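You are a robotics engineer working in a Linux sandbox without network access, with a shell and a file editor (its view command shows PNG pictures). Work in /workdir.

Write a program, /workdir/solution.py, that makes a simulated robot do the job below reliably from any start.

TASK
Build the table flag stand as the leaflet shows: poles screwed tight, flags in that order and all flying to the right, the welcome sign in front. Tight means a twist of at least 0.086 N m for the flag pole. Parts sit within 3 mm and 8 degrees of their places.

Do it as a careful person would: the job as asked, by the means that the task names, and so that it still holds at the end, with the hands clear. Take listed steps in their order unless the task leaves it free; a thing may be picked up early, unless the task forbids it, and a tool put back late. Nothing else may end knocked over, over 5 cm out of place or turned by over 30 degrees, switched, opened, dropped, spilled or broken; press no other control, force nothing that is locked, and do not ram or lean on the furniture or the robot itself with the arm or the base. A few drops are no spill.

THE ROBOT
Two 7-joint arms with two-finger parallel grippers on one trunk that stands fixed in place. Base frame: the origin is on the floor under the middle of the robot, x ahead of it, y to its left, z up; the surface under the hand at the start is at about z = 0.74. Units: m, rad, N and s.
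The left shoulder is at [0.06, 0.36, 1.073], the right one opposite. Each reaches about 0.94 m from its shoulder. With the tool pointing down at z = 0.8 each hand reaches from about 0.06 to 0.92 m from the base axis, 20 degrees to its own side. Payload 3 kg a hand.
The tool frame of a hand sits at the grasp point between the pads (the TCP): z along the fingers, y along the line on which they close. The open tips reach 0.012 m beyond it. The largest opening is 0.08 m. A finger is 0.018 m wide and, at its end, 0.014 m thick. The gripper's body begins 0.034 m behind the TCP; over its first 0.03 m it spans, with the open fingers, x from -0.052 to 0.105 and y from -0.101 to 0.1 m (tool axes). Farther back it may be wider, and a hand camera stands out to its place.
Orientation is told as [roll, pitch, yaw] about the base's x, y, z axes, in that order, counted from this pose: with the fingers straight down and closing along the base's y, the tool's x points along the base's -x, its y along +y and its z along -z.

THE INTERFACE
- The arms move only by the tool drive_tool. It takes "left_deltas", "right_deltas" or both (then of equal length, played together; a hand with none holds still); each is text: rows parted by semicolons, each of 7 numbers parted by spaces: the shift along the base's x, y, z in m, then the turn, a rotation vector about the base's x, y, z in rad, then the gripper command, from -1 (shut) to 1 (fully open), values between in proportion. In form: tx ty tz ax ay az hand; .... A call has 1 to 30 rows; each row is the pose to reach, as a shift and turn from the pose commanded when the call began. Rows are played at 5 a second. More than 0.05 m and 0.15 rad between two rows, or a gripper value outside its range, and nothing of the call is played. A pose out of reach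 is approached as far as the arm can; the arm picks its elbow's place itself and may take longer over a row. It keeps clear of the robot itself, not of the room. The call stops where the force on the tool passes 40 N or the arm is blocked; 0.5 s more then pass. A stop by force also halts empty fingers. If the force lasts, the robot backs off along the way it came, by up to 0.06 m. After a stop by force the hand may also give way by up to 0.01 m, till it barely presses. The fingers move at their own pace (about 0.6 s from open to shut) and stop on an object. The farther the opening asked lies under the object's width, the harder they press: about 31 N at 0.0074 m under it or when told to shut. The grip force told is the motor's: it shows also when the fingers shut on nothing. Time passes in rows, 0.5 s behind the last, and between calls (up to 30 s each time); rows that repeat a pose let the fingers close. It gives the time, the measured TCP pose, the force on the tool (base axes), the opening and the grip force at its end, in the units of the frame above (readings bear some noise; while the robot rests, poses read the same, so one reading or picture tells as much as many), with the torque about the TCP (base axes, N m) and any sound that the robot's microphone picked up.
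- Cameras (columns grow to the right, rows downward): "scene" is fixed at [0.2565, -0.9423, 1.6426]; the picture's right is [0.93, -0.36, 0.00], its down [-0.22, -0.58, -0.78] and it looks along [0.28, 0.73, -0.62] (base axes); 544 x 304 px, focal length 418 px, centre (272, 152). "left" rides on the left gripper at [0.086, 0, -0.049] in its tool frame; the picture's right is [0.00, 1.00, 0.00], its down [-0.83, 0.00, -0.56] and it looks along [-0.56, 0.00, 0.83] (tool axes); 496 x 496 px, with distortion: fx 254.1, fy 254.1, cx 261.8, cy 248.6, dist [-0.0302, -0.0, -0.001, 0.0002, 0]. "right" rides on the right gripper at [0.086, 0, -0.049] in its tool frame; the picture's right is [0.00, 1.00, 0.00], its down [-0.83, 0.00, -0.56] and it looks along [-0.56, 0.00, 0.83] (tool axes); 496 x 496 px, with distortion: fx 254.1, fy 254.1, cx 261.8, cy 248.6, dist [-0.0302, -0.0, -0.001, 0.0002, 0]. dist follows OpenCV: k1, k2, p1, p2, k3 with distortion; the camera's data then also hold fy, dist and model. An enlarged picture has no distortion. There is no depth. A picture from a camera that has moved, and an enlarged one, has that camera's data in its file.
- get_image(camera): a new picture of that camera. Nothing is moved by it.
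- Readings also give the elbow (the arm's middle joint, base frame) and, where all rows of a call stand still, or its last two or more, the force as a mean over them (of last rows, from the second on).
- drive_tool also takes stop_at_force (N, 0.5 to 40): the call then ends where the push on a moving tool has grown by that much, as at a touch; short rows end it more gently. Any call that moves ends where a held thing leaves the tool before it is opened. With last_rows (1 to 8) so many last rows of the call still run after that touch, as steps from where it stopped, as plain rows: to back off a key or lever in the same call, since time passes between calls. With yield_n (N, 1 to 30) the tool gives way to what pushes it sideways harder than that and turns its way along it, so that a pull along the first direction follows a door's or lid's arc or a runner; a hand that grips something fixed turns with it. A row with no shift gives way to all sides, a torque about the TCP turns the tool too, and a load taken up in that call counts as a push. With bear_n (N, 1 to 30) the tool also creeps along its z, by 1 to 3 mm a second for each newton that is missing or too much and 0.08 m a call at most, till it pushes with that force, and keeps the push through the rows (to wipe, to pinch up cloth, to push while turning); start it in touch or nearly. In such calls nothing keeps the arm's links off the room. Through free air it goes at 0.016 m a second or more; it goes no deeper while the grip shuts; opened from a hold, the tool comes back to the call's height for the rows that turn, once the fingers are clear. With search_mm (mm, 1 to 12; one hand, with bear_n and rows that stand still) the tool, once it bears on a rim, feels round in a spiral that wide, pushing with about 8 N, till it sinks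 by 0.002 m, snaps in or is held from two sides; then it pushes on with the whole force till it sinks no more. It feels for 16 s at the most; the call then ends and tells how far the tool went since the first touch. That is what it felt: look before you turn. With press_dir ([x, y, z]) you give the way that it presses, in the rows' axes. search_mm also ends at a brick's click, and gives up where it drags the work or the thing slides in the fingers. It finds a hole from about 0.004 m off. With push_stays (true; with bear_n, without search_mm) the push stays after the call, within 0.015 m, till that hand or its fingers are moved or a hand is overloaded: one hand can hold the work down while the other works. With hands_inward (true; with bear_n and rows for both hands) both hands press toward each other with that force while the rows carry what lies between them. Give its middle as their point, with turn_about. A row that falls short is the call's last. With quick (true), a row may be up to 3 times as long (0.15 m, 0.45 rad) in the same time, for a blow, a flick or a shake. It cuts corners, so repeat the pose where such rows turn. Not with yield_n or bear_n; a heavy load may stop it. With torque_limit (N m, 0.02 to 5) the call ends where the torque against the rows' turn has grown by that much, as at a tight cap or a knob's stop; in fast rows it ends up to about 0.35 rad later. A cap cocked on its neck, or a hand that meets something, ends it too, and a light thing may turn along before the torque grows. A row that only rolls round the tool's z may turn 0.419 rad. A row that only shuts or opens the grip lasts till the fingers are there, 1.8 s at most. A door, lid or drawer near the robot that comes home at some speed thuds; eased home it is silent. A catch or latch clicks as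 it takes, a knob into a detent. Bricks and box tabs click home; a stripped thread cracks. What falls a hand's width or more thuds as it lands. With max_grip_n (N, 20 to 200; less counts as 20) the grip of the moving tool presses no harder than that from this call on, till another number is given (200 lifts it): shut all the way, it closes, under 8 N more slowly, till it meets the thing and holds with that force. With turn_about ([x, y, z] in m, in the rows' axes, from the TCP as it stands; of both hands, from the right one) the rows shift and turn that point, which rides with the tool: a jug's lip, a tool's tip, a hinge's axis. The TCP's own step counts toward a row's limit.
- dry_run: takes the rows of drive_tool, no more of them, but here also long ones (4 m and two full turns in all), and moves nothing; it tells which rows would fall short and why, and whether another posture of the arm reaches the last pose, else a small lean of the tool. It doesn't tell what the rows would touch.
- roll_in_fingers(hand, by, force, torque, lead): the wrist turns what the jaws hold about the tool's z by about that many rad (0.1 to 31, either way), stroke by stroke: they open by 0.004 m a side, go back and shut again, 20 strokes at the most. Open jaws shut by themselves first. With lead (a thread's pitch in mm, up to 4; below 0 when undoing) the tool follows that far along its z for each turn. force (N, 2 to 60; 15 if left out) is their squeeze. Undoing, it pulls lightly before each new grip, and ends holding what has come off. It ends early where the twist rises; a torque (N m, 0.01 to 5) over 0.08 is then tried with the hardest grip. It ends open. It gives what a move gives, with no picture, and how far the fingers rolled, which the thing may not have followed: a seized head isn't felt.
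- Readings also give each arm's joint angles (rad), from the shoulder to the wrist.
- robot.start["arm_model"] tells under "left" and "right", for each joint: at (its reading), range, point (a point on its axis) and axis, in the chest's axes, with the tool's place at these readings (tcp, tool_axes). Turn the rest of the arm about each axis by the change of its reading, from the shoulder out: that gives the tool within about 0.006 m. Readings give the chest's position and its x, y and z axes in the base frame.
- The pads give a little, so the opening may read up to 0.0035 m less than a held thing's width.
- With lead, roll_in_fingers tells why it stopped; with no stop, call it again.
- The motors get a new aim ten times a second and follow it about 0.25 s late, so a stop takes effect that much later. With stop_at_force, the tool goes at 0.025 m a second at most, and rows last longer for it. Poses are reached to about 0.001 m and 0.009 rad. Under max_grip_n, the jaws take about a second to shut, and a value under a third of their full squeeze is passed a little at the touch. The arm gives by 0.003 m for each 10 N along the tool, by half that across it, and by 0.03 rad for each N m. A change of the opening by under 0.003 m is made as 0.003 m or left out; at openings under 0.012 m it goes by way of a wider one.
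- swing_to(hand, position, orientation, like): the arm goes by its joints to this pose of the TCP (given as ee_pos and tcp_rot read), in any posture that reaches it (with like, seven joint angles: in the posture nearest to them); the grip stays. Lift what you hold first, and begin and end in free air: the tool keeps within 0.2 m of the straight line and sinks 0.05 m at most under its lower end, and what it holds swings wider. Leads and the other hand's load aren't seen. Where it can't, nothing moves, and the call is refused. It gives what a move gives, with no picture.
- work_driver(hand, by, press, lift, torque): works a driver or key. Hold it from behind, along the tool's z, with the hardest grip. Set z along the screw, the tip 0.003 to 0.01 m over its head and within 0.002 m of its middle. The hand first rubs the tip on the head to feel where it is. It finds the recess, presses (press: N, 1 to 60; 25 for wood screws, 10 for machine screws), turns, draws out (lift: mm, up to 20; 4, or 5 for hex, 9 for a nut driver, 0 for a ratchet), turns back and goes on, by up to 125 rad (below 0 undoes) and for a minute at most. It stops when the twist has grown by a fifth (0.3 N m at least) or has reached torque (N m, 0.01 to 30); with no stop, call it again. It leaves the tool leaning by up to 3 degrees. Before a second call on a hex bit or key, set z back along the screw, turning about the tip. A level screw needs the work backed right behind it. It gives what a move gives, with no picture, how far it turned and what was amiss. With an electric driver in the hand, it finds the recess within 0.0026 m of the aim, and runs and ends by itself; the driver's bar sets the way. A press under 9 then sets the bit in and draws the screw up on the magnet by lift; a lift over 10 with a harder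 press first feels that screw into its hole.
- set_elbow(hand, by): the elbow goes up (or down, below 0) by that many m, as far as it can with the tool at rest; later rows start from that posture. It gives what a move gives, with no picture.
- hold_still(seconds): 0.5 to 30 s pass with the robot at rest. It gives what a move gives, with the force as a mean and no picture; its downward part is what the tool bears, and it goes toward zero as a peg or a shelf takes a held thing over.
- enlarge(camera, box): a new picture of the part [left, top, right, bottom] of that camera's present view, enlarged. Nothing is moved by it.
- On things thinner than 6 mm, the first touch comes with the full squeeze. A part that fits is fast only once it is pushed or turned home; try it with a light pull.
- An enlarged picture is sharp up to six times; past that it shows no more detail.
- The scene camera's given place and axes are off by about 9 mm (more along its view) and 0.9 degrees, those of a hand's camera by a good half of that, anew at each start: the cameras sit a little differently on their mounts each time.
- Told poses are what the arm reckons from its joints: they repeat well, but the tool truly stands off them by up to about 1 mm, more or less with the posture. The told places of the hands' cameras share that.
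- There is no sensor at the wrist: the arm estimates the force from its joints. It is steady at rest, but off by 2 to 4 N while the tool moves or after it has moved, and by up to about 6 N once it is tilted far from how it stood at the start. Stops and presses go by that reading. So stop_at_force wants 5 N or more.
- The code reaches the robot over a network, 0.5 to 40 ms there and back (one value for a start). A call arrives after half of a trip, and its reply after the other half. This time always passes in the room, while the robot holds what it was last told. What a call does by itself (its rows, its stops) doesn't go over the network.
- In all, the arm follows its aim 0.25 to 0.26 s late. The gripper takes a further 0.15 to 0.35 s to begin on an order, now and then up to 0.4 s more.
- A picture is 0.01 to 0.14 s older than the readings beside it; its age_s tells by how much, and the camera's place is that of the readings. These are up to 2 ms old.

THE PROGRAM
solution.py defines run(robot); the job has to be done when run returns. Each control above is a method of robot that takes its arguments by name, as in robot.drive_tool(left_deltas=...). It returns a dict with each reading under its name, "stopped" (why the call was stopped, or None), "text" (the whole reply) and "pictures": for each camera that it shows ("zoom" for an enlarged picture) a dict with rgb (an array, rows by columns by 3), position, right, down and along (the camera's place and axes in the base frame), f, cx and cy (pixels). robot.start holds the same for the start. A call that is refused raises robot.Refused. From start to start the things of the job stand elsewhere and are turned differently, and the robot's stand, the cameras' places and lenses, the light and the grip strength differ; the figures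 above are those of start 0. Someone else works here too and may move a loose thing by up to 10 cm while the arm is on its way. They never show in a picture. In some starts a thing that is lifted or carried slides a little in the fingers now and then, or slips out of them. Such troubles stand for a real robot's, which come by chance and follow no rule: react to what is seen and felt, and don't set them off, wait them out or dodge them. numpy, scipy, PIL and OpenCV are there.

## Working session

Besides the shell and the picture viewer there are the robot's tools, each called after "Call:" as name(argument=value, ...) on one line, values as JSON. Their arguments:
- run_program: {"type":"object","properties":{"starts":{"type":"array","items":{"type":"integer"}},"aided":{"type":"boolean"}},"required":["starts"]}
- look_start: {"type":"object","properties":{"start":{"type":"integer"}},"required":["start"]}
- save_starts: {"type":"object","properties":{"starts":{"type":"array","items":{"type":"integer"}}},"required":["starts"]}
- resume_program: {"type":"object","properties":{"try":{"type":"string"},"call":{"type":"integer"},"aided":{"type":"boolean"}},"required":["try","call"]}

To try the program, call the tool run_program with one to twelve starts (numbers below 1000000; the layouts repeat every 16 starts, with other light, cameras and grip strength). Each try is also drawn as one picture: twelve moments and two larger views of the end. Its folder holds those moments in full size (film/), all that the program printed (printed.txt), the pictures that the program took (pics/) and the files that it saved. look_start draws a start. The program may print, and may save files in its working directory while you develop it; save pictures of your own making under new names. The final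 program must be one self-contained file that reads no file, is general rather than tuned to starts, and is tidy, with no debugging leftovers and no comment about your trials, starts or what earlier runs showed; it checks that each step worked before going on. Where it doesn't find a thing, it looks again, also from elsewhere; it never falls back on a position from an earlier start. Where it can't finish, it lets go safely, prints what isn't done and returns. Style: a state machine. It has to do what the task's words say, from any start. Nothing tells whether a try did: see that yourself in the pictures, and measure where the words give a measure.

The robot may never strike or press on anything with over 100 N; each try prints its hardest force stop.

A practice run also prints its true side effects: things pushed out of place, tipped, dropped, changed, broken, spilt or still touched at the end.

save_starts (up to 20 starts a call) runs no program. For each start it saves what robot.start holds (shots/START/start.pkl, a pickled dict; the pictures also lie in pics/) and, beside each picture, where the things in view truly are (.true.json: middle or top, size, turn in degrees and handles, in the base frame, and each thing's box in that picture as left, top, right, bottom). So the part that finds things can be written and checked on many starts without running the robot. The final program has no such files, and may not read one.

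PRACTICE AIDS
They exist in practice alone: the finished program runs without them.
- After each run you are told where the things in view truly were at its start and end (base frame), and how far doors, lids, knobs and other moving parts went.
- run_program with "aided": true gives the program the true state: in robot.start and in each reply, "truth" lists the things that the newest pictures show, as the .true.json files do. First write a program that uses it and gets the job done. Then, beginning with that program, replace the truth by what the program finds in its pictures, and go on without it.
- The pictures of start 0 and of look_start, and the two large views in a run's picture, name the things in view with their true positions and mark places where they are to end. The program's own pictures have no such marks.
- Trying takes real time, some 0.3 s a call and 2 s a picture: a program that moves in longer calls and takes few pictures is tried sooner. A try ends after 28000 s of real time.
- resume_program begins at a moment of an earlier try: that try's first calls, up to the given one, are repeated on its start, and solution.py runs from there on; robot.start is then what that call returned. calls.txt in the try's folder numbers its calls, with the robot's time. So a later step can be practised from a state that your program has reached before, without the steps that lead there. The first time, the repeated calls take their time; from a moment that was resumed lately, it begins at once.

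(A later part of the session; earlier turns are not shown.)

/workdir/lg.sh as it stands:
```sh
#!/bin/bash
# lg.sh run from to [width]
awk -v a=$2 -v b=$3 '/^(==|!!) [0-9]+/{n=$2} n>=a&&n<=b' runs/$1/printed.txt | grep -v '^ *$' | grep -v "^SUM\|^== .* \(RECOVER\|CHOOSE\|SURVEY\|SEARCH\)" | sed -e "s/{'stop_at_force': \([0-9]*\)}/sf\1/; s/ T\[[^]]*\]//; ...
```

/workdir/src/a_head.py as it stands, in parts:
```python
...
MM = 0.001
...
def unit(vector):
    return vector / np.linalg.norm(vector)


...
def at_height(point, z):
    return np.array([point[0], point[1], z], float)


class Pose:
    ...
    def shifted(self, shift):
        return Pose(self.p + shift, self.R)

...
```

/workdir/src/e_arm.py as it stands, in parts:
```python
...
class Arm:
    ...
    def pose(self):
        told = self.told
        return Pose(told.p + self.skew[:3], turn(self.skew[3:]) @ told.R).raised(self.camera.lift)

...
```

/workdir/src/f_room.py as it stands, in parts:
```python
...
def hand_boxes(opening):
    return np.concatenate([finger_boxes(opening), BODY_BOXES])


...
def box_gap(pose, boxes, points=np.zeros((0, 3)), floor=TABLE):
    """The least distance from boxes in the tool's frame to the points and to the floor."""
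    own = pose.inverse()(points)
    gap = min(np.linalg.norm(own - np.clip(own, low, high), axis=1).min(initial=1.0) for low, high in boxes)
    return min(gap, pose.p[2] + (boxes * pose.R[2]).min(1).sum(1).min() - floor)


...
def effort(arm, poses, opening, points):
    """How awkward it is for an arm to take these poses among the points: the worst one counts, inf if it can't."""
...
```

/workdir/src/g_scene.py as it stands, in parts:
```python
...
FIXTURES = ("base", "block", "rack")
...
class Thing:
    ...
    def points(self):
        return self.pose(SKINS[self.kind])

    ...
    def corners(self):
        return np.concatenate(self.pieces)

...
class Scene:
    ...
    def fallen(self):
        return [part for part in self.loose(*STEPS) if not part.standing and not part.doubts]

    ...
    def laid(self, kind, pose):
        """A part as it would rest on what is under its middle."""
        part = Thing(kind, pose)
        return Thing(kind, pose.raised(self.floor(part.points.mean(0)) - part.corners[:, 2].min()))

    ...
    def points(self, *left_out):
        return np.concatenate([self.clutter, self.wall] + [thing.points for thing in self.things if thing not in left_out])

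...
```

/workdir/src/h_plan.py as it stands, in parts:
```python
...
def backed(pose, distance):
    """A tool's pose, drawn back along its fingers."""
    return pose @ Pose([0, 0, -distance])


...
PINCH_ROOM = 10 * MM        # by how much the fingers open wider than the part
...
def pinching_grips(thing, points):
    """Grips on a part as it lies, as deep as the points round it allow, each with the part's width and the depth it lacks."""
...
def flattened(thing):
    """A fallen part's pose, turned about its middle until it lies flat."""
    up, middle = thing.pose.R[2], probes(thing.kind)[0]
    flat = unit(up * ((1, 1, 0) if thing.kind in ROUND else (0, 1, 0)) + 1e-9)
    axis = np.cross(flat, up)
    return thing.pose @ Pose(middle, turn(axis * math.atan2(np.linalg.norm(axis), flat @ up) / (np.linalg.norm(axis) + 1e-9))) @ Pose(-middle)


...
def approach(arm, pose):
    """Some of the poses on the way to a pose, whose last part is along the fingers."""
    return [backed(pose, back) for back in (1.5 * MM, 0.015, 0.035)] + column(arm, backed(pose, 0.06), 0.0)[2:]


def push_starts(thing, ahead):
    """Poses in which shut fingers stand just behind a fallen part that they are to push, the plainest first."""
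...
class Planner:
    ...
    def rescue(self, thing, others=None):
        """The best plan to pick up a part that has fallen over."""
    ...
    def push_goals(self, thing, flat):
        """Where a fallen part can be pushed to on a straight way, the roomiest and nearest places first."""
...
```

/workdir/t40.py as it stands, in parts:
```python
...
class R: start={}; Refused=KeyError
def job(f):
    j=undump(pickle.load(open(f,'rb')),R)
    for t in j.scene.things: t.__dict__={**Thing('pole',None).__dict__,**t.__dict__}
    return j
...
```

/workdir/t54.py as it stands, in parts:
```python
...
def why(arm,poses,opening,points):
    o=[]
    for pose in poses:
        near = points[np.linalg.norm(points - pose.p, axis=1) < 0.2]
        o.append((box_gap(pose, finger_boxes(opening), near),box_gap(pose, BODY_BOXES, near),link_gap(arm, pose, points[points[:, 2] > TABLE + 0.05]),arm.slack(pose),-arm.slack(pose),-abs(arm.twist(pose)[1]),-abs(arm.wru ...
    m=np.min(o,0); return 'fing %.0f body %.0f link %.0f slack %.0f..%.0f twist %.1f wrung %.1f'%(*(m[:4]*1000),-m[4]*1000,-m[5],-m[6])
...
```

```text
                                                                                                                                                                                                                                                                                                                                                                                                                                                                                                                                                                                                                                                                                                                                                                                                                                                                                                                                                                                                                                                                                                                                                                                                                                                                                                                               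                                                                                                                                                                                                                                                                                                                                                                                                                                                                                                                                                                                                                                                                                                                                                                                                                                                                                                                                                                                                                                                                                                                                                                                            
SUM 719 17 w3227 174!TAKE finial: a finial is not where it was expected

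start 56: the program ran to its end; ended at 1894 s after 803 calls; force stops 0; side effects: none; picture: runs/046_start56/film.png
truly, at the start (base frame, m): weighted flag base middle [0.565, 0.1, 0.764], turned -90.0 degrees; rosette middle [0.699, 0.16, 0.744], turned -140.0 degrees; table flag middle [0.821, -0.168, 0.784], turned -92.0 degrees; ball finial middle [0.361, 0.008, 0.755], turned -153.0 degrees; rosette middle [0.476, -0.011, 0.744], turned -75.0 degrees; table flag middle [0.781, -0.167, 0.784], turned -92.0 degrees; ball finial middle [0.709, 0.071, 0.755], turned 173.0 degrees; rosette middle [0.756, -0.002, 0.744], turned -84.0 degrees; table flag middle [0.741, -0.165, 0.784], turned -92.0 degrees; ball finial middle [0.475, -0.06, 0.755], turned 43.0 degrees; rosette middle [0.68, -0.047, 0.744], turned -122.0 degrees; table flag middle [0.701, -0.164, 0.784], turned -92.0 degrees; ball finial middle [0.629, -0.272, 0.755], turned -147.0 degrees; welcome sign middle [0.656, -0.168, 0.764], turned -92.0 degrees; flag pole middle [0.562, 0.473, 0.839], turned 50.0 degrees; flag pole middle [0.616, 0.429, 0.839], turned 50.0 degrees
truly, at the end (base frame, m): weighted flag base middle [0.564, 0.101, 0.764], turned -90.0 degrees; rosette middle [0.573, 0.251, 0.774], turned -174.0 degrees; table flag middle [0.574, 0.212, 0.921], turned -89.0 degrees; ball finial middle [0.573, 0.151, 0.967], turned 167.0 degrees; rosette middle [0.572, 0.151, 0.774], turned -106.0 degrees; table flag middle [0.573, 0.111, 0.921], turned -89.0 degrees; ball finial middle [0.572, 0.052, 0.967], turned -126.0 degrees; rosette middle [0.572, 0.052, 0.774], turned -39.0 degrees; table flag middle [0.572, 0.011, 0.921], turned -90.0 degrees; ball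 finial middle [0.573, 0.251, 0.967], turned 13.0 degrees; rosette middle [0.571, -0.049, 0.774], turned -129.0 degrees; table flag middle [0.572, -0.088, 0.921], turned -90.0 degrees; ball finial middle [0.572, -0.048, 0.967], turned -104.0 degrees; welcome sign middle [0.535, 0.102, 0.778], turned -90.0 degrees; flag pole middle [0.572, 0.051, 0.871], turned 30.0 degrees; flag pole middle [0.572, 0.151, 0.871], turned -44.0 degrees
                                                                                                                                                                                                                                                                                                                                                                                                                                                                                                                                                                                                                                                                                                                                                                                                                                                                                                                                                                                                                                                                                                                                                                                                                                                                                                                                                                                                                                                                                                                                                                                                                                                                                                                                                                                                                                                                                                                                                                                                                                          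                                                                                                                                                                                                                                                                                                                                                                                                                          
SUM 803 17 w3821 183!PUT_DOWN finial: slip; 226 PICK_UP; 239 HAND_OVER; 608!TAKE finial: a finial is not where it was expected

start 58: the program ran to its end; ended at 2149 s after 1040 calls; force stops 0; side effects: none; picture: runs/046_start58/film.png
truly, at the start (base frame, m): weighted flag base middle [0.423, -0.127, 0.764], turned 101.0 degrees; rosette middle [0.825, 0.021, 0.744], turned 102.0 degrees; table flag middle [0.812, -0.249, 0.784], turned -92.0 degrees; ball finial middle [0.623, -0.383, 0.755], turned -107.0 degrees; rosette middle [0.731, 0.425, 0.744], turned -57.0 degrees; table flag middle [0.772, -0.248, 0.784], turned -92.0 degrees; ball finial middle [0.898, -0.116, 0.755], turned 120.0 degrees; rosette middle [0.588, 0.215, 0.744], turned 47.0 degrees; table flag middle [0.732, -0.246, 0.784], turned -92.0 degrees; ball finial middle [0.669, -0.407, 0.755], turned 31.0 degrees; rosette middle [0.717, -0.028, 0.744], turned -71.0 degrees; table flag middle [0.692, -0.244, 0.784], turned -92.0 degrees; ball finial middle [0.527, -0.504, 0.755], turned -1.0 degrees; welcome sign middle [0.647, -0.248, 0.764], turned -92.0 degrees; flag pole middle [0.738, 0.272, 0.839], turned 81.0 degrees; flag pole middle [0.807, 0.261, 0.839], turned 81.0 degrees
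truly, at the end (base frame, m): weighted flag base middle [0.423, -0.127, 0.764], turned 101.0 degrees; rosette middle [0.443, -0.275, 0.774], turned -57.0 degrees; table flag middle [0.435, -0.237, 0.921], turned 102.0 degrees; ball finial middle [0.424, -0.178, 0.967], turned 173.0 degrees; rosette middle [0.405, -0.079, 0.774], turned -122.0 degrees; table flag middle [0.417, -0.139, 0.921], turned 101.0 degrees; ball finial middle [0.444, -0.275, 0.967], turned 25.0 degrees; rosette middle [0.425, -0.177, 0.774], turned -57.0 degrees; table flag middle [0.398, -0.04, 0.921], turned 100.0 degrees; ball finial middle [0.405, -0.079, 0.967], turned 163.0 degrees; rosette middle [0.386, 0.019, 0.774], turned -1.0 degrees; table flag middle [0.378, 0.058, 0.921], turned 102.0 degrees; ball finial middle [0.386, 0.019, 0.967], turned 159.0 degrees; welcome sign middle [0.452, -0.121, 0.778], turned 101.0 degrees; flag pole middle [0.386, 0.019, 0.871], turned 30.0 degrees; flag pole middle [0.444, -0.276, 0.871], turned 90.0 degrees
                                                                                                                                                                                                                                                                                                                                                                                                                                                                                                                                                                                                                                                                                                                                                                                                                                                                                                                                                                                                                                                                                                                                                                                                                                                                                                                                                                                                      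                                                                                                                                                                                                                                                                                                                                                                                                                                                                                                                                                                                                                                                                                                                                                                                                                                                                                            
SUM 1040 17 w4138 109!TAKE rosette: a rosette is not where it was expected; 226!FIT rosette: slip; 609 MEND; 713!FIT finial: a pole is not where it was expected; 748!FIT finial: the finial has shifted in the fingers; 878!FIT sign: slip; 947!CHOOSE sign: no sign can be brought to its post

start 59: the program ran to its end; ended at 1618 s after 681 calls; force stops 0; side effects: none; picture: runs/046_start59/film.png
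truly, at the start (base frame, m): weighted flag base middle [0.56, 0.064, 0.764], turned -89.0 degrees; rosette middle [0.731, 0.229, 0.744], turned 168.0 degrees; table flag middle [0.822, -0.231, 0.784], turned -89.0 degrees; ball finial middle [0.636, -0.424, 0.755], turned 104.0 degrees; rosette middle [0.846, -0.048, 0.744], turned -87.0 degrees; table flag middle [0.782, -0.232, 0.784], turned -89.0 degrees; ball finial middle [0.522, -0.202, 0.755], turned -57.0 degrees; rosette middle [0.664, 0.102, 0.744], turned 152.0 degrees; table flag middle [0.742, -0.232, 0.784], turned -89.0 degrees; ball finial middle [0.475, -0.016, 0.755], turned 73.0 degrees; rosette middle [0.453, 0.089, 0.744], turned 103.0 degrees; table flag middle [0.702, -0.233, 0.784], turned -89.0 degrees; ball finial middle [0.644, -0.038, 0.755], turned -89.0 degrees; welcome sign middle [0.657, -0.239, 0.764], turned -89.0 degrees; flag pole middle [0.623, 0.392, 0.839], turned 84.0 degrees; flag pole middle [0.693, 0.385, 0.839], turned 84.0 degrees
truly, at the end (base frame, m): weighted flag base middle [0.558, 0.064, 0.764], turned -89.0 degrees; rosette middle [0.566, 0.114, 0.774], turned 145.0 degrees; table flag middle [0.565, 0.175, 0.921], turned -90.0 degrees; rosette middle [0.565, 0.214, 0.774], turned 172.0 degrees; table flag middle [0.567, 0.075, 0.921], turned -89.0 degrees; ball finial middle [0.566, 0.114, 0.967], turned -162.0 degrees; rosette middle [0.568, -0.085, 0.774], turned -80.0 degrees; table flag middle [0.567, -0.025, 0.921], turned -90.0 degrees; ball finial middle [0.565, 0.214, 0.967], turned 28.0 degrees; rosette middle [0.567, 0.014, 0.774], turned 52.0 degrees; table flag middle [0.568, -0.125, 0.921], turned -90.0 degrees; ball finial middle [0.567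, 0.015, 0.967], turned -44.0 degrees; welcome sign middle [0.529, 0.063, 0.778], turned -89.0 degrees; flag pole middle [0.568, -0.086, 0.871], turned 19.0 degrees; flag pole middle [0.565, 0.214, 0.871], turned 50.0 degrees; flag pole middle [0.567, 0.014, 0.871], turned -42.0 degrees
                                                                                                                                                                                                                                                                                                                                                                                                                                                                                                                                                                                                                                                                                                                                                                                                                                                                                                                                                                                                                                                                                                                                                                                                                                                                                                                                                                                                                                                                                                                                                                                                                                                                                                                                                                                                                                                                                                                                                                                                                                                                                                                                                                                                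                                                                                                                                                                                                                                                                                                                                                                                 
SUM 681 17 w3204

start 60: the program ran to its end; ended at 1721 s after 710 calls; force stops 0; side effects: none; picture: runs/046_start60/film.png
truly, at the start (base frame, m): weighted flag base middle [0.491, 0.196, 0.764], turned 67.0 degrees; rosette middle [0.521, 0.441, 0.744], turned 65.0 degrees; table flag middle [0.819, -0.099, 0.784], turned -89.0 degrees; ball finial middle [0.681, 0.286, 0.755], turned -149.0 degrees; rosette middle [0.658, 0.112, 0.744], turned 22.0 degrees; table flag middle [0.779, -0.099, 0.784], turned -89.0 degrees; ball finial middle [0.489, -0.102, 0.755], turned 175.0 degrees; rosette middle [0.462, -0.051, 0.744], turned 81.0 degrees; table flag middle [0.739, -0.099, 0.784], turned -89.0 degrees; ball finial middle [0.761, 0.073, 0.755], turned 139.0 degrees; rosette middle [0.734, 0.28, 0.744], turned -85.0 degrees; table flag middle [0.699, -0.1, 0.784], turned -89.0 degrees; ball finial middle [0.503, -0.168, 0.755], turned -25.0 degrees; welcome sign middle [0.654, -0.106, 0.764], turned -89.0 degrees; flag pole middle [0.684, 0.479, 0.839], turned 87.0 degrees; flag pole middle [0.754, 0.476, 0.839], turned 87.0 degrees
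truly, at the end (base frame, m): weighted flag base middle [0.491, 0.196, 0.764], turned 68.0 degrees; rosette middle [0.427, 0.06, 0.774], turned 42.0 degrees; table flag middle [0.441, 0.096, 0.921], turned 68.0 degrees; ball finial middle [0.464, 0.153, 0.967], turned -157.0 degrees; rosette middle [0.503, 0.244, 0.774], turned 14.0 degrees; table flag middle [0.479, 0.189, 0.921], turned 69.0 degrees; rosette middle [0.541, 0.337, 0.774], turned 119.0 degrees; table flag middle [0.517, 0.282, 0.921], turned 68.0 degrees; ball finial middle [0.427, 0.06, 0.967], turned 130.0 degrees; rosette middle [0.465, 0.152, 0.774], turned -105.0 degrees; table flag middle [0.555, 0.374, 0.921], turned 68.0 degrees; welcome sign middle [0.519, 0.185, 0.778], turned 68.0 degrees; flag pole middle [0.54, 0.337, 0.871], turned 79.0 degrees; flag pole middle [0.426, 0.06, 0.871], turned 34.0 degrees; flag pole middle [0.502, 0.245, 0.871], turned 6.0 degrees; flag pole middle [0.464, 0.152, 0.871], turned 66.0 degrees
                                                                                                                                                                                                                                                                                                                                                                                                                                                                                                                                                                                                                                                                                                                                                                                                                                                                                                                                                                                                                                                                                                                                                                                                                                                                                                                                                                                                                                 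                                                                                                                                                                                                                                                                                                                                                                                                                                                                                                                                                                                                                                                                                                                                                                                                                                                                                                                                                                                                                                                                                             
SUM 710 17 w3218 433!SWING flag: a flag is not where it was expected

start 61: the program ran to its end; ended at 1729 s after 753 calls; force stops 0; side effects: none; picture: runs/046_start61/film.png
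truly, at the start (base frame, m): weighted flag base middle [0.618, 0.259, 0.764], turned -93.0 degrees; rosette middle [0.725, 0.423, 0.744], turned 137.0 degrees; table flag middle [0.818, -0.022, 0.784], turned -93.0 degrees; ball finial middle [0.822, -0.178, 0.755], turned -148.0 degrees; rosette middle [0.866, 0.373, 0.744], turned -171.0 degrees; table flag middle [0.779, -0.02, 0.784], turned -93.0 degrees; ball finial middle [0.75, 0.095, 0.755], turned -85.0 degrees; rosette middle [0.746, 0.147, 0.744], turned -1.0 degrees; table flag middle [0.739, -0.018, 0.784], turned -93.0 degrees; ball finial middle [0.877, 0.224, 0.755], turned 119.0 degrees; rosette middle [0.78, 0.283, 0.744], turned -136.0 degrees; table flag middle [0.699, -0.017, 0.784], turned -93.0 degrees; ball finial middle [0.535, 0.083, 0.755], turned -11.0 degrees; welcome sign middle [0.653, -0.02, 0.764], turned -93.0 degrees; flag pole middle [0.564, 0.603, 0.839], turned 101.0 degrees; flag pole middle [0.633, 0.616, 0.839], turned 101.0 degrees
truly, at the end (base frame, m): weighted flag base middle [0.618, 0.259, 0.764], turned -94.0 degrees; rosette middle [0.629, 0.308, 0.774], turned 110.0 degrees; table flag middle [0.634, 0.368, 0.921], turned -92.0 degrees; ball finial middle [0.636, 0.408, 0.967], turned -76.0 degrees; rosette middle [0.634, 0.408, 0.774], turned -56.0 degrees; table flag middle [0.627, 0.268, 0.921], turned -94.0 degrees; ball finial middle [0.623, 0.208, 0.967], turned -168.0 degrees; rosette middle [0.617, 0.108, 0.774], turned -20.0 degrees; table flag middle [0.62, 0.169, 0.921], turned -94.0 degrees; ball finial middle [0.617, 0.109, 0.967], turned 86.0 degrees; rosette middle [0.623, 0.209, 0.774], turned -140.0 degrees; table flag middle [0.614,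 0.069, 0.921], turned -94.0 degrees; ball finial middle [0.629, 0.308, 0.967], turned -59.0 degrees; welcome sign middle [0.588, 0.26, 0.778], turned -94.0 degrees; flag pole middle [0.617, 0.109, 0.871], turned 51.0 degrees; flag pole middle [0.635, 0.408, 0.871], turned 53.0 degrees
                                                                                                                                                                                                                                                                                                                                                                                                                                                                                                                                                                                                                                                                                                                                                                                                                                                                                                                                                                                                                                                                                                                                                                                                                                                                                                                                                                                                                                                                                                                                                                                                                                                                                                                                                                                                                                                                                                                                                                                                                                                                                                                                                                                                 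                                                                                                                                                                                                                                                                                                                          
SUM 753 17 w3231 188!TAKE finial: a finial is not where it was expected

start 62: the program ran to its end; ended at 1510 s after 615 calls; force stops 0; side effects: none; picture: runs/046_start62/film.png
truly, at the start (base frame, m): weighted flag base middle [0.517, 0.092, 0.764], turned -21.0 degrees; rosette middle [0.518, 0.276, 0.744], turned 73.0 degrees; table flag middle [0.773, -0.125, 0.784], turned -91.0 degrees; ball finial middle [0.592, -0.24, 0.755], turned 111.0 degrees; rosette middle [0.711, 0.281, 0.744], turned 53.0 degrees; table flag middle [0.733, -0.125, 0.784], turned -91.0 degrees; ball finial middle [0.752, -0.002, 0.755], turned 6.0 degrees; rosette middle [0.639, 0.281, 0.744], turned 38.0 degrees; table flag middle [0.693, -0.125, 0.784], turned -91.0 degrees; ball finial middle [0.741, 0.082, 0.755], turned -93.0 degrees; rosette middle [0.802, 0.161, 0.744], turned 115.0 degrees; table flag middle [0.653, -0.124, 0.784], turned -91.0 degrees; ball finial middle [0.544, -0.121, 0.755], turned -33.0 degrees; welcome sign middle [0.608, -0.129, 0.764], turned -91.0 degrees; flag pole middle [0.626, 0.471, 0.839], turned 100.0 degrees; flag pole middle [0.694, 0.484, 0.839], turned 100.0 degrees
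truly, at the end (base frame, m): weighted flag base middle [0.518, 0.092, 0.764], turned -22.0 degrees; rosette middle [0.568, 0.081, 0.774], turned 81.0 degrees; table flag middle [0.418, 0.14, 0.921], turned -23.0 degrees; rosette middle [0.382, 0.157, 0.774], turned 30.0 degrees; table flag middle [0.511, 0.104, 0.921], turned -22.0 degrees; ball finial middle [0.474, 0.119, 0.967], turned 12.0 degrees; rosette middle [0.475, 0.118, 0.774], turned -90.0 degrees; table flag middle [0.604, 0.067, 0.921], turned -22.0 degrees; ball finial middle [0.382, 0.156, 0.967], turned -24.0 degrees; rosette middle [0.66, 0.044, 0.774], turned 46.0 degrees; table flag middle [0.697, 0.03, 0.921], turned -21.0 degrees; welcome sign middle [0.508, 0.065, 0.778], turned -22.0 degrees; flag pole middle [0.66, 0.044, 0.871], turned 44.0 degrees; flag pole middle [0.567, 0.081, 0.871], turned 88.0 degrees; flag pole middle [0.474, 0.119, 0.871], turned 60.0 degrees; flag pole middle [0.382, 0.156, 0.871], turned 60.0 degrees
                                                                                                                                                                                                                                                                                                                                                                                                                                                                                                                                                                                                                                                                                                                                                                                                                                                                                                                                                                                                                                                                                                                                                                                                                                                                                                                                                                                                                              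                                                                                                                                                                                                                                                                                                                                                                                                                                                                                                                                                                                                                                                                                                                                                                                                                                                                                                                                                                                                                                                                                                                                                   
SUM 615 17 w2820

start 63: the program ran to its end; ended at 2411 s after 1053 calls; force stops 0; side effects: none; picture: runs/046_start63/film.png
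truly, at the start (base frame, m): weighted flag base middle [0.565, -0.05, 0.764], turned -90.0 degrees; rosette middle [0.461, 0.186, 0.744], turned 135.0 degrees; table flag middle [0.822, -0.296, 0.784], turned -87.0 degrees; ball finial middle [0.648, 0.051, 0.755], turned 39.0 degrees; rosette middle [0.435, -0.058, 0.744], turned -156.0 degrees; table flag middle [0.782, -0.298, 0.784], turned -87.0 degrees; ball finial middle [0.659, -0.445, 0.755], turned 19.0 degrees; rosette middle [0.679, 0.103, 0.744], turned 169.0 degrees; table flag middle [0.742, -0.3, 0.784], turned -87.0 degrees; ball finial middle [0.409, -0.229, 0.755], turned 109.0 degrees; rosette middle [0.678, -0.111, 0.744], turned -81.0 degrees; table flag middle [0.702, -0.302, 0.784], turned -87.0 degrees; ball finial middle [0.653, -0.063, 0.755], turned -80.0 degrees; welcome sign middle [0.657, -0.31, 0.764], turned -87.0 degrees; flag pole middle [0.617, 0.294, 0.839], turned 95.0 degrees; flag pole middle [0.687, 0.299, 0.839], turned 95.0 degrees
truly, at the end (base frame, m): weighted flag base middle [0.565, -0.05, 0.764], turned -90.0 degrees; rosette middle [0.573, 0.0, 0.774], turned 119.0 degrees; table flag middle [0.574, 0.06, 0.921], turned -88.0 degrees; ball finial middle [0.442, 0.0, 0.755], turned 24.0 degrees; rosette middle [0.573, -0.201, 0.774], turned -66.0 degrees; table flag middle [0.708, -0.201, 0.743], turned -169.0 degrees; ball finial middle [0.659, -0.445, 0.755], turned 19.0 degrees; rosette middle [0.573, 0.1, 0.774], turned 153.0 degrees; table flag middle [0.573, -0.14, 0.921], turned -89.0 degrees; ball finial middle [0.409, -0.229, 0.755], turned 109.0 degrees; rosette middle [0.573, -0.1, 0.774], turned 157.0 degrees; table flag middle [0.573, -0.24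, 0.921], turned -89.0 degrees; ball finial middle [0.44, -0.091, 0.755], turned 145.0 degrees; welcome sign middle [0.658, -0.31, 0.764], turned -87.0 degrees; flag pole middle [0.573, -0.2, 0.871], turned 19.0 degrees; flag pole middle [0.573, -0.1, 0.871], turned 114.0 degrees
                                                                                                                                                                                                                                                                                                                                                                                                                                                                                                                                                                                                                                                                                                                                                                                                                                                                                                                                                                                                                                                                                                                                                                                                                                                                                                                                                                                                                                                                                                                                                                                                                                                                                                                                                                                                                    
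SUM 1053 11 w4431 186!TAKE finial: slip; 508!FIT flag: slip; 570!CHOOSE flag: no flag can be brought to its post; 611!CHOOSE None: no flag can be brought to its post; 651!CHOOSE None: no flag can be brought to its post; 691!CHOOSE None: no flag can be brought to its post; 731!CHOOSE None: no flag can be brought to its post; 771!CHOOSE None: no flag can be brought to its post; 811!CHOOSE None: no flag can be brought to its post; 851!CHOOSE None: no flag can be brought to its post; 891!CHOOSE None: no flag can be brought to its post; 931!CHOOSE None: no flag can be brought to its post; 971!CHOOSE None: no flag can be brought to its post; 1011!CHOOSE None: no flag can be brought to its post; 1051!CHOOSE None: no flag can be brought to its post

start 64: the program ran to its end; ended at 1849 s after 798 calls; force stops 0; side effects: none; picture: runs/046_start64/film.png
truly, at the start (base frame, m): weighted flag base middle [0.588, 0.048, 0.764], turned -87.0 degrees; rosette middle [0.802, 0.139, 0.744], turned 99.0 degrees; table flag middle [0.893, -0.121, 0.784], turned -98.0 degrees; ball finial middle [0.62, -0.326, 0.755], turned 144.0 degrees; rosette middle [0.727, 0.231, 0.744], turned -109.0 degrees; table flag middle [0.853, -0.116, 0.784], turned -98.0 degrees; ball finial middle [0.691, 0.068, 0.755], turned 54.0 degrees; rosette middle [0.801, 0.243, 0.744], turned -117.0 degrees; table flag middle [0.814, -0.111, 0.784], turned -98.0 degrees; ball finial middle [0.795, 0.073, 0.755], turned -69.0 degrees; rosette middle [0.778, -0.284, 0.744], turned 23.0 degrees; table flag middle [0.774, -0.105, 0.784], turned -98.0 degrees; ball finial middle [0.704, -0.292, 0.755], turned 58.0 degrees; welcome sign middle [0.729, -0.104, 0.764], turned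 -98.0 degrees; flag pole middle [0.651, 0.403, 0.839], turned 76.0 degrees; flag pole middle [0.719, 0.386, 0.839], turned 76.0 degrees
truly, at the end (base frame, m): weighted flag base middle [0.588, 0.048, 0.764], turned -87.0 degrees; rosette middle [0.599, -0.002, 0.774], turned 101.0 degrees; table flag middle [0.59, 0.158, 0.922], turned -86.0 degrees; ball finial middle [0.606, -0.101, 0.967], turned -166.0 degrees; rosette middle [0.594, 0.098, 0.774], turned -124.0 degrees; table flag middle [0.595, 0.058, 0.921], turned -88.0 degrees; ball finial middle [0.588, 0.197, 0.967], turned 175.0 degrees; rosette middle [0.588, 0.198, 0.774], turned -114.0 degrees; table flag middle [0.602, -0.041, 0.921], turned -86.0 degrees; ball finial middle [0.6, -0.002, 0.967], turned -138.0 degrees; rosette middle [0.605, -0.102, 0.774], turned 25.0 degrees; table flag middle [0.608, -0.141, 0.921], turned -86.0 degrees; ball finial middle [0.594, 0.098, 0.967], turned 91.0 degrees; welcome sign middle [0.558, 0.046, 0.778], turned -87.0 degrees; flag pole middle [0.605, -0.102, 0.871], turned 35.0 degrees; flag pole middle [0.588, 0.198, 0.871], turned 49.0 degrees
                                                                                                                                                                                                                                                                                                                                                                                                                                                                                                                                                                                                                                                                                                                                                                                                                                                                                                                                                                                                                                                                                                                                                                                                                                                                 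                                                                                                                                                                                                                                                                                                                                                                                                                                                                                                                                                                                                                                                                                                                                                                                                                                                                                                                                                                                                                                                                                                                                                                                                                                                             
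SUM 798 17 w3615 492!SWING flag: a flag is not where it was expected

start 67: the program ran to its end; ended at 1808 s after 748 calls; force stops 0; side effects: none; picture: runs/046_start67/film.png
truly, at the start (base frame, m): weighted flag base middle [0.565, 0.05, 0.764], turned -90.0 degrees; rosette middle [0.479, -0.007, 0.744], turned -11.0 degrees; table flag middle [0.825, -0.207, 0.784], turned -92.0 degrees; ball finial middle [0.491, -0.393, 0.755], turned -67.0 degrees; rosette middle [0.456, 0.049, 0.744], turned -82.0 degrees; table flag middle [0.785, -0.206, 0.784], turned -92.0 degrees; ball finial middle [0.69, -0.054, 0.755], turned -81.0 degrees; rosette middle [0.719, 0.189, 0.744], turned 124.0 degrees; table flag middle [0.745, -0.204, 0.784], turned -92.0 degrees; ball finial middle [0.789, -0.348, 0.755], turned 88.0 degrees; rosette middle [0.736, -0.018, 0.744], turned -161.0 degrees; table flag middle [0.705, -0.203, 0.784], turned -92.0 degrees; ball finial middle [0.603, -0.361, 0.755], turned 157.0 degrees; welcome sign middle [0.66, -0.206, 0.764], turned -92.0 degrees; flag pole middle [0.729, 0.387, 0.839], turned 62.0 degrees; flag pole middle [0.791, 0.354, 0.839], turned 62.0 degrees
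truly, at the end (base frame, m): weighted flag base middle [0.563, 0.052, 0.764], turned -90.0 degrees; rosette middle [0.572, 0.002, 0.774], turned 49.0 degrees; table flag middle [0.57, 0.162, 0.921], turned -90.0 degrees; ball finial middle [0.573, -0.098, 0.967], turned -19.0 degrees; rosette middle [0.571, 0.103, 0.774], turned -142.0 degrees; table flag middle [0.57, 0.062, 0.921], turned -91.0 degrees; ball finial middle [0.571, 0.202, 0.967], turned -101.0 degrees; rosette middle [0.57, 0.202, 0.774], turned 33.0 degrees; table flag middle [0.571, -0.038, 0.921], turned -91.0 degrees; ball finial middle [0.571, 0.102, 0.967], turned -151.0 degrees; rosette middle [0.572, -0.098, 0.774], turned -115.0 degrees; table flag middle [0.573, -0.138, 0.921], turned -89.0 degrees; ball finial middle [0.572, 0.002, 0.967], turned 153.0 degrees; welcome sign middle [0.533, 0.053, 0.778], turned -90.0 degrees; flag pole middle [0.572, -0.098, 0.871], turned 33.0 degrees; flag pole middle [0.57, 0.202, 0.871], turned 33.0 degrees
                                                                                                                                                                                                                                                                                                                                                                                                                                                                                                                                                                                                                                                                                                                                                                                                                                                                                                                                                                                                                                                                                                                                                                                                                                                                                                                                                                                                             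                                                                                                                                                                                                                                                                                                                                                                                                                                                                                                                                                                                                                                                                                                                                                                                                                                                                                                                                                                                                                                                                                  
SUM 748 17 w3506 612!PUT_DOWN sign: a sign is not where it was expected; 655 PICK_UP; 665 HAND_OVER
```

```bash
cd /workdir; ./lg.sh 046_start63 480 615 200 | grep -v "^  fit" | head -50; ls runs/046_start63/film
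```

```text
== 482 FIT t1422 w2769
  #491 drive r n8 sf7 p[572.4, -99.4, 1006.7] F[0.1, 0.2, 2.1] op11.2 g25  
  #492 drive r n16 sf8 p[572.9, -99.5, 943.4] F[-0.6, -0.7, 0.8] op11.2 g25  
== 494 CHECK t1442 w2805
check flag 2 0.1 0.1
== 497 TAKE t1446 w2811 yellow 1 right 1.6 [ 0.  0. 47.] tilt 0  
  #503 drive r n8 sf9 p[779.8, -257.2, 803.0] F[0.2, 0.2, 1.8] op24.1 g0  
== 507 FIT t1462 w2831
  #508 drive r n22  p[780.1, -258.0, 1014.5] F[0.4, 0.6, -0.1] op0.0 g19 stop8 held thing left the tool; {'heard': 'thud'}
!! 508 FIT: the part has slipped out of the right hand ['thread_on', 'line_up', 'travel', 'follow', 'play', 'call']
   text: ["right joints allow a turn about the tool's z of: [3.84, -2.269]", 'heard: thud', 'stop8 held thing left the tool; the commanded pose is now the measured one'] [[-0.18, -0.817, -0.007, 2.656
  locate 551 flag [ 0.74 -0.2   0.74] (array([ 0.75, -0.22,  0.75]), 90)
   B flag yellow None [0.705, -0.198, 0.743] 96 lean 90 
== 551 TAKE t1519 w2963 blue 0 right 1.4 [ 0.  0. 47.] tilt 0  
  #555 drive r n8 sf9 p[820.2, -255.9, 803.2] F[0.2, -1.2, 1.5] op23.9 g0  
== 558 FIT t1541 w2993
  #564 drive r n8 sf7 p[573.2, 100.4, 1005.1] F[-2.0, 1.1, 1.9] op11.2 g25  
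  #565 drive r n16 sf8 p[573.1, 100.1, 941.6] F[-2.7, 1.4, 1.6] op11.2 g25  
== 567 CHECK t1560 w3043
check flag 0 -0.0 1.8
!! 570 CHOOSE: no flag can be brought to its post []
   text: ["right joints allow a turn about the tool's z of: [4.363, -1.745]"] [[-0.182, -0.82, -0.007, 2.658, -0.005, 1.302, -0.185], [0.445, 0.525, 0.351, 1.571, -0.202, 1.075, -2.014]]
  locate 611 flag [ 0.74 -0.2   0.74] (array([ 0.75, -0.22,  0.75]), 90)
   B flag yellow None [0.704, -0.198, 0.743] 95 lean 90 
!! 611 CHOOSE: no flag can be brought to its post []
   text: [] [[-0.178, -0.82, -0.009, 2.658, -0.007, 1.302, -0.183], [0.016, 0.583, 0.028, 1.11, -0.016, 1.452, -1.845]]
00_0s.png
01_55s.png
02_95s.png
03_169s.png
04_272s.png
05_422s.png
06_717s.png
07_1095s.png
08_1366s.png
09_1684s.png
10_1974s.png
11_2411s.png
```

View /workdir/runs/046_start63/film.png

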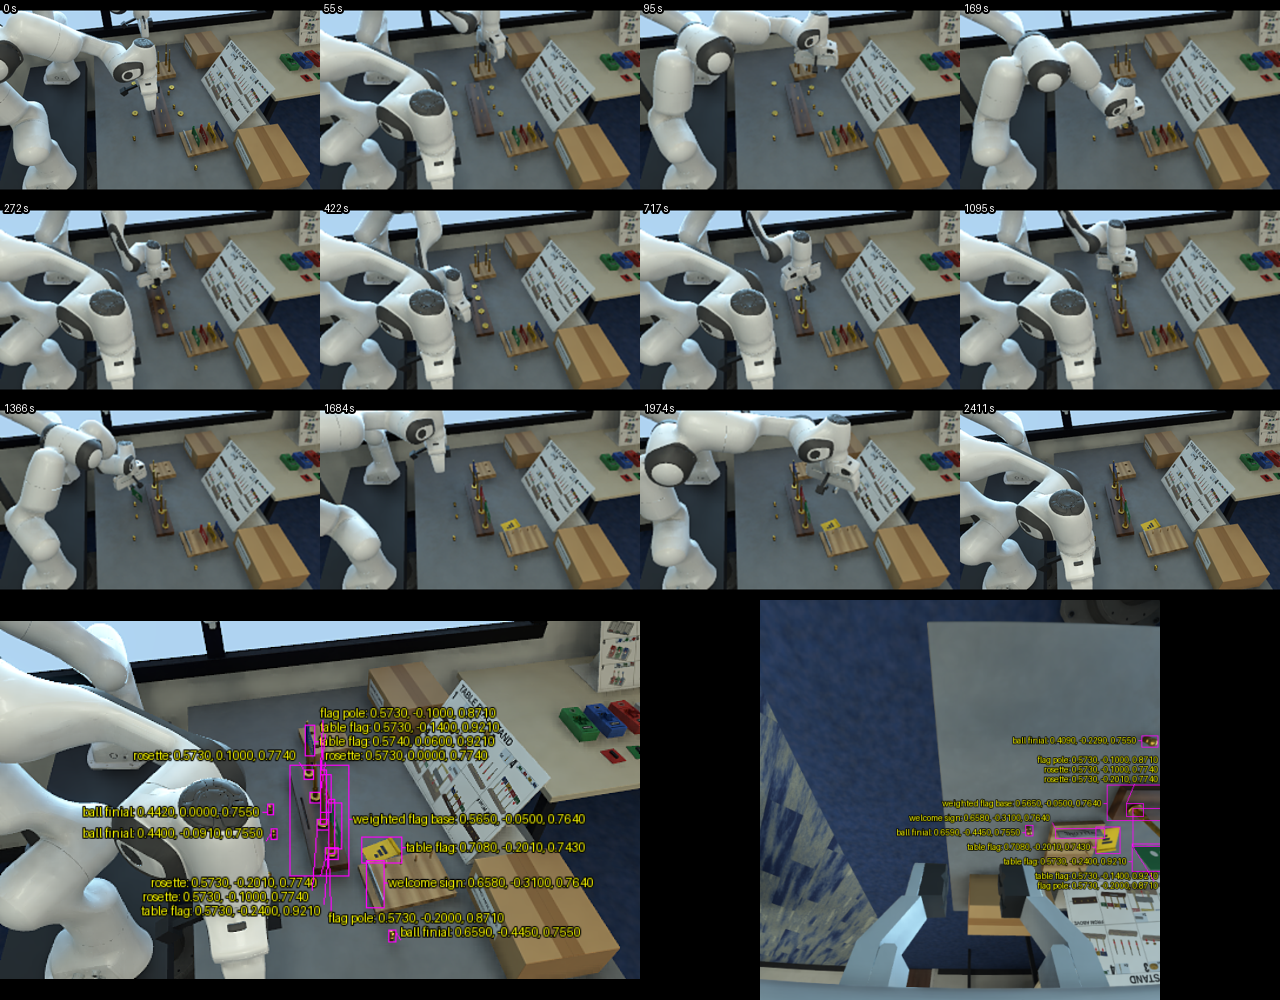

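```bash
cd /workdir; cat t50.py | head -40; cat > t73.py <<'E'
from t54 import *
j=job('runs/046_start63/job_551.pkl'); sc=j.scene; P=j.planner; P.scene=sc
t=sc.fallen()[0]; print(t.pose.p,t.pose.R)
for th in sc.things:
    if th.kind in FIXTURES: print(th.kind,th.corners[:,:2].tolist()[::2])
others=sc.points(t); points=np.r_[others,t.points]
G=list(pinching_grips(t,others)); print(len(G))
for g,w,l in G:
    for arm in j.arms[1:]: print(g.p*1000,g.R[:,2],l,why(arm,approach(arm,t.pose@g),w+PINCH_ROOM,points))
flat=sc.laid(t.kind,flattened(t)); goals=P.push_goals(t,flat); print(len(goals))
for r,there in goals[:24]:
    way=at_height(there.pose.p-flat.pose.p,0); n=0;best=[]
    for start in push_starts(t,unit(way)):
        if box_gap(backed(start, 1.5 * MM), hand_boxes(0.0), points[np.linalg.norm(points - start.p, axis=1) < 0.17]) > MM:
            n+=1; end = start.shifted(way + 5 * MM * unit(way)); course = [start.shifted(share * way) for share in np.linspace(0.15, 0.85, 6)]
            best.append(min((effort(arm, course + approach(arm, end), 0.0, others),effort(arm, approach(arm, start), 0.0, points)) for arm in j.arms))
    print('%.1f'%r,way,n,min(best,default=None,key=sum),'%.1f'%P.rescue(there,others).cost)
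E
python t73.py
```

```text
from t40 import *
import json,os
from PIL import Image
def pic(f):
    d=json.load(open(f[:-3]+'json')); d['rgb']=np.array(Image.open(f).convert('RGB')); return d
def calviews(run,k0,cam):
    fs=sorted(glob.glob('runs/%s/pics/*_zoom.png'%run),key=lambda f:int(os.path.basename(f).split('_')[0]))[k0:k0+10]
    vs=[View(pic(f),cam) for f in fs]
    return [vs[:3],vs[3:6]]+[[v] for v in vs[6:]]
if __name__=='__main__':
    j=job('runs/044_start19/job_053.pkl'); sc=j.scene; arm=j.arms[0]
    G=calviews('044_start19',8,arm.camera)
    place=G[0][0].tool.p
    part=min(sc.loose('rosette','finial'),key=lambda t:flat_distance(t.pose.p,place)); print(part.kind,part.pose.p,[ (t.kind,t.pose.p) for t in sc.loose('rosette','finial')])
    screens=[piece for other in sc.loose(*ROUND) if other is not part for piece in other.pieces]
    ims=[]
    for g in G:
        for v in g:
            p,q=fit([v],part.shape,Pose(part.pose.p),brass,(30,30,10,0,0,0),25*MM,screens); print(round(q,2),(p.p-part.pose.p)*1000)
            ims.append(draw(v,[p(x) for x in part.shape]))
    grid(ims,5,sc=0.6)
[ 0.75 -0.22  0.75] [[-0.98 -0.06 -0.19]
 [-0.19 -0.01  0.98]
 [-0.06  1.   -0.01]]
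base [[0.5192635362533973, 0.1403534473877011], [0.609263522501367, 0.14040320043047827], [0.519473604656234, -0.23964649454817094], [0.6094735909042037, -0.23959674150539378]]
block [[0.5913672731259139, 0.1866654691412418], [0.5791654691412418, 0.3261327268740862], [0.7308345308587583, 0.19886727312591396], [0.7186327268740862, 0.3383345308587583]]
rack [[0.6319999999999999, -0.23549999999999996], [0.843, -0.23549999999999993], [0.632, -0.37549999999999994], [0.843, -0.37549999999999994]]
0
43
-3.5 [0.   0.06 0.  ] 0 None 3.7
-3.3 [-0.01  0.06  0.  ] 0 None 3.9
-3.3 [0.02 0.06 0.  ] 0 None 3.7
-3.2 [0.01 0.09 0.  ] 0 None 4.1
-3.2 [0.   0.03 0.  ] 0 None 4.4
-3.2 [-0.01  0.03  0.  ] 0 None 4.5
-3.1 [0.01 0.03 0.  ] 0 None 4.5
-3.1 [-0.01  0.03  0.  ] 0 None 4.8
-3.1 [0.03 0.05 0.  ] 0 None 4.0
-3.0 [0.01 0.12 0.  ] 0 None inf
-2.9 [-0.02  0.09  0.  ] 0 None 4.1
-2.9 [-0.03  0.05  0.  ] 0 None 4.3
-2.9 [-0.02  0.02  0.  ] 0 None 4.3
-2.9 [0.03 0.09 0.  ] 0 None inf
-2.8 [0.02 0.02 0.  ] 0 None 4.0
-2.7 [0.01 0.15 0.  ] 0 None inf
-2.7 [-0.02  0.02  0.  ] 0 None 4.1
-2.7 [0.05 0.04 0.  ] 0 None inf
-2.6 [0.05 0.07 0.  ] 0 None 4.3
-2.5 [-0.02  0.12  0.  ] 0 None 4.0
-2.5 [0.04 0.11 0.  ] 0 None inf
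-2.5 [0.02 0.02 0.  ] 0 None 4.0
-2.4 [-0.04  0.05  0.  ] 0 None inf
-2.4 [-0.03  0.01  0.  ] 26 (inf, np.float64(2.7937745804105396)) 4.1
```

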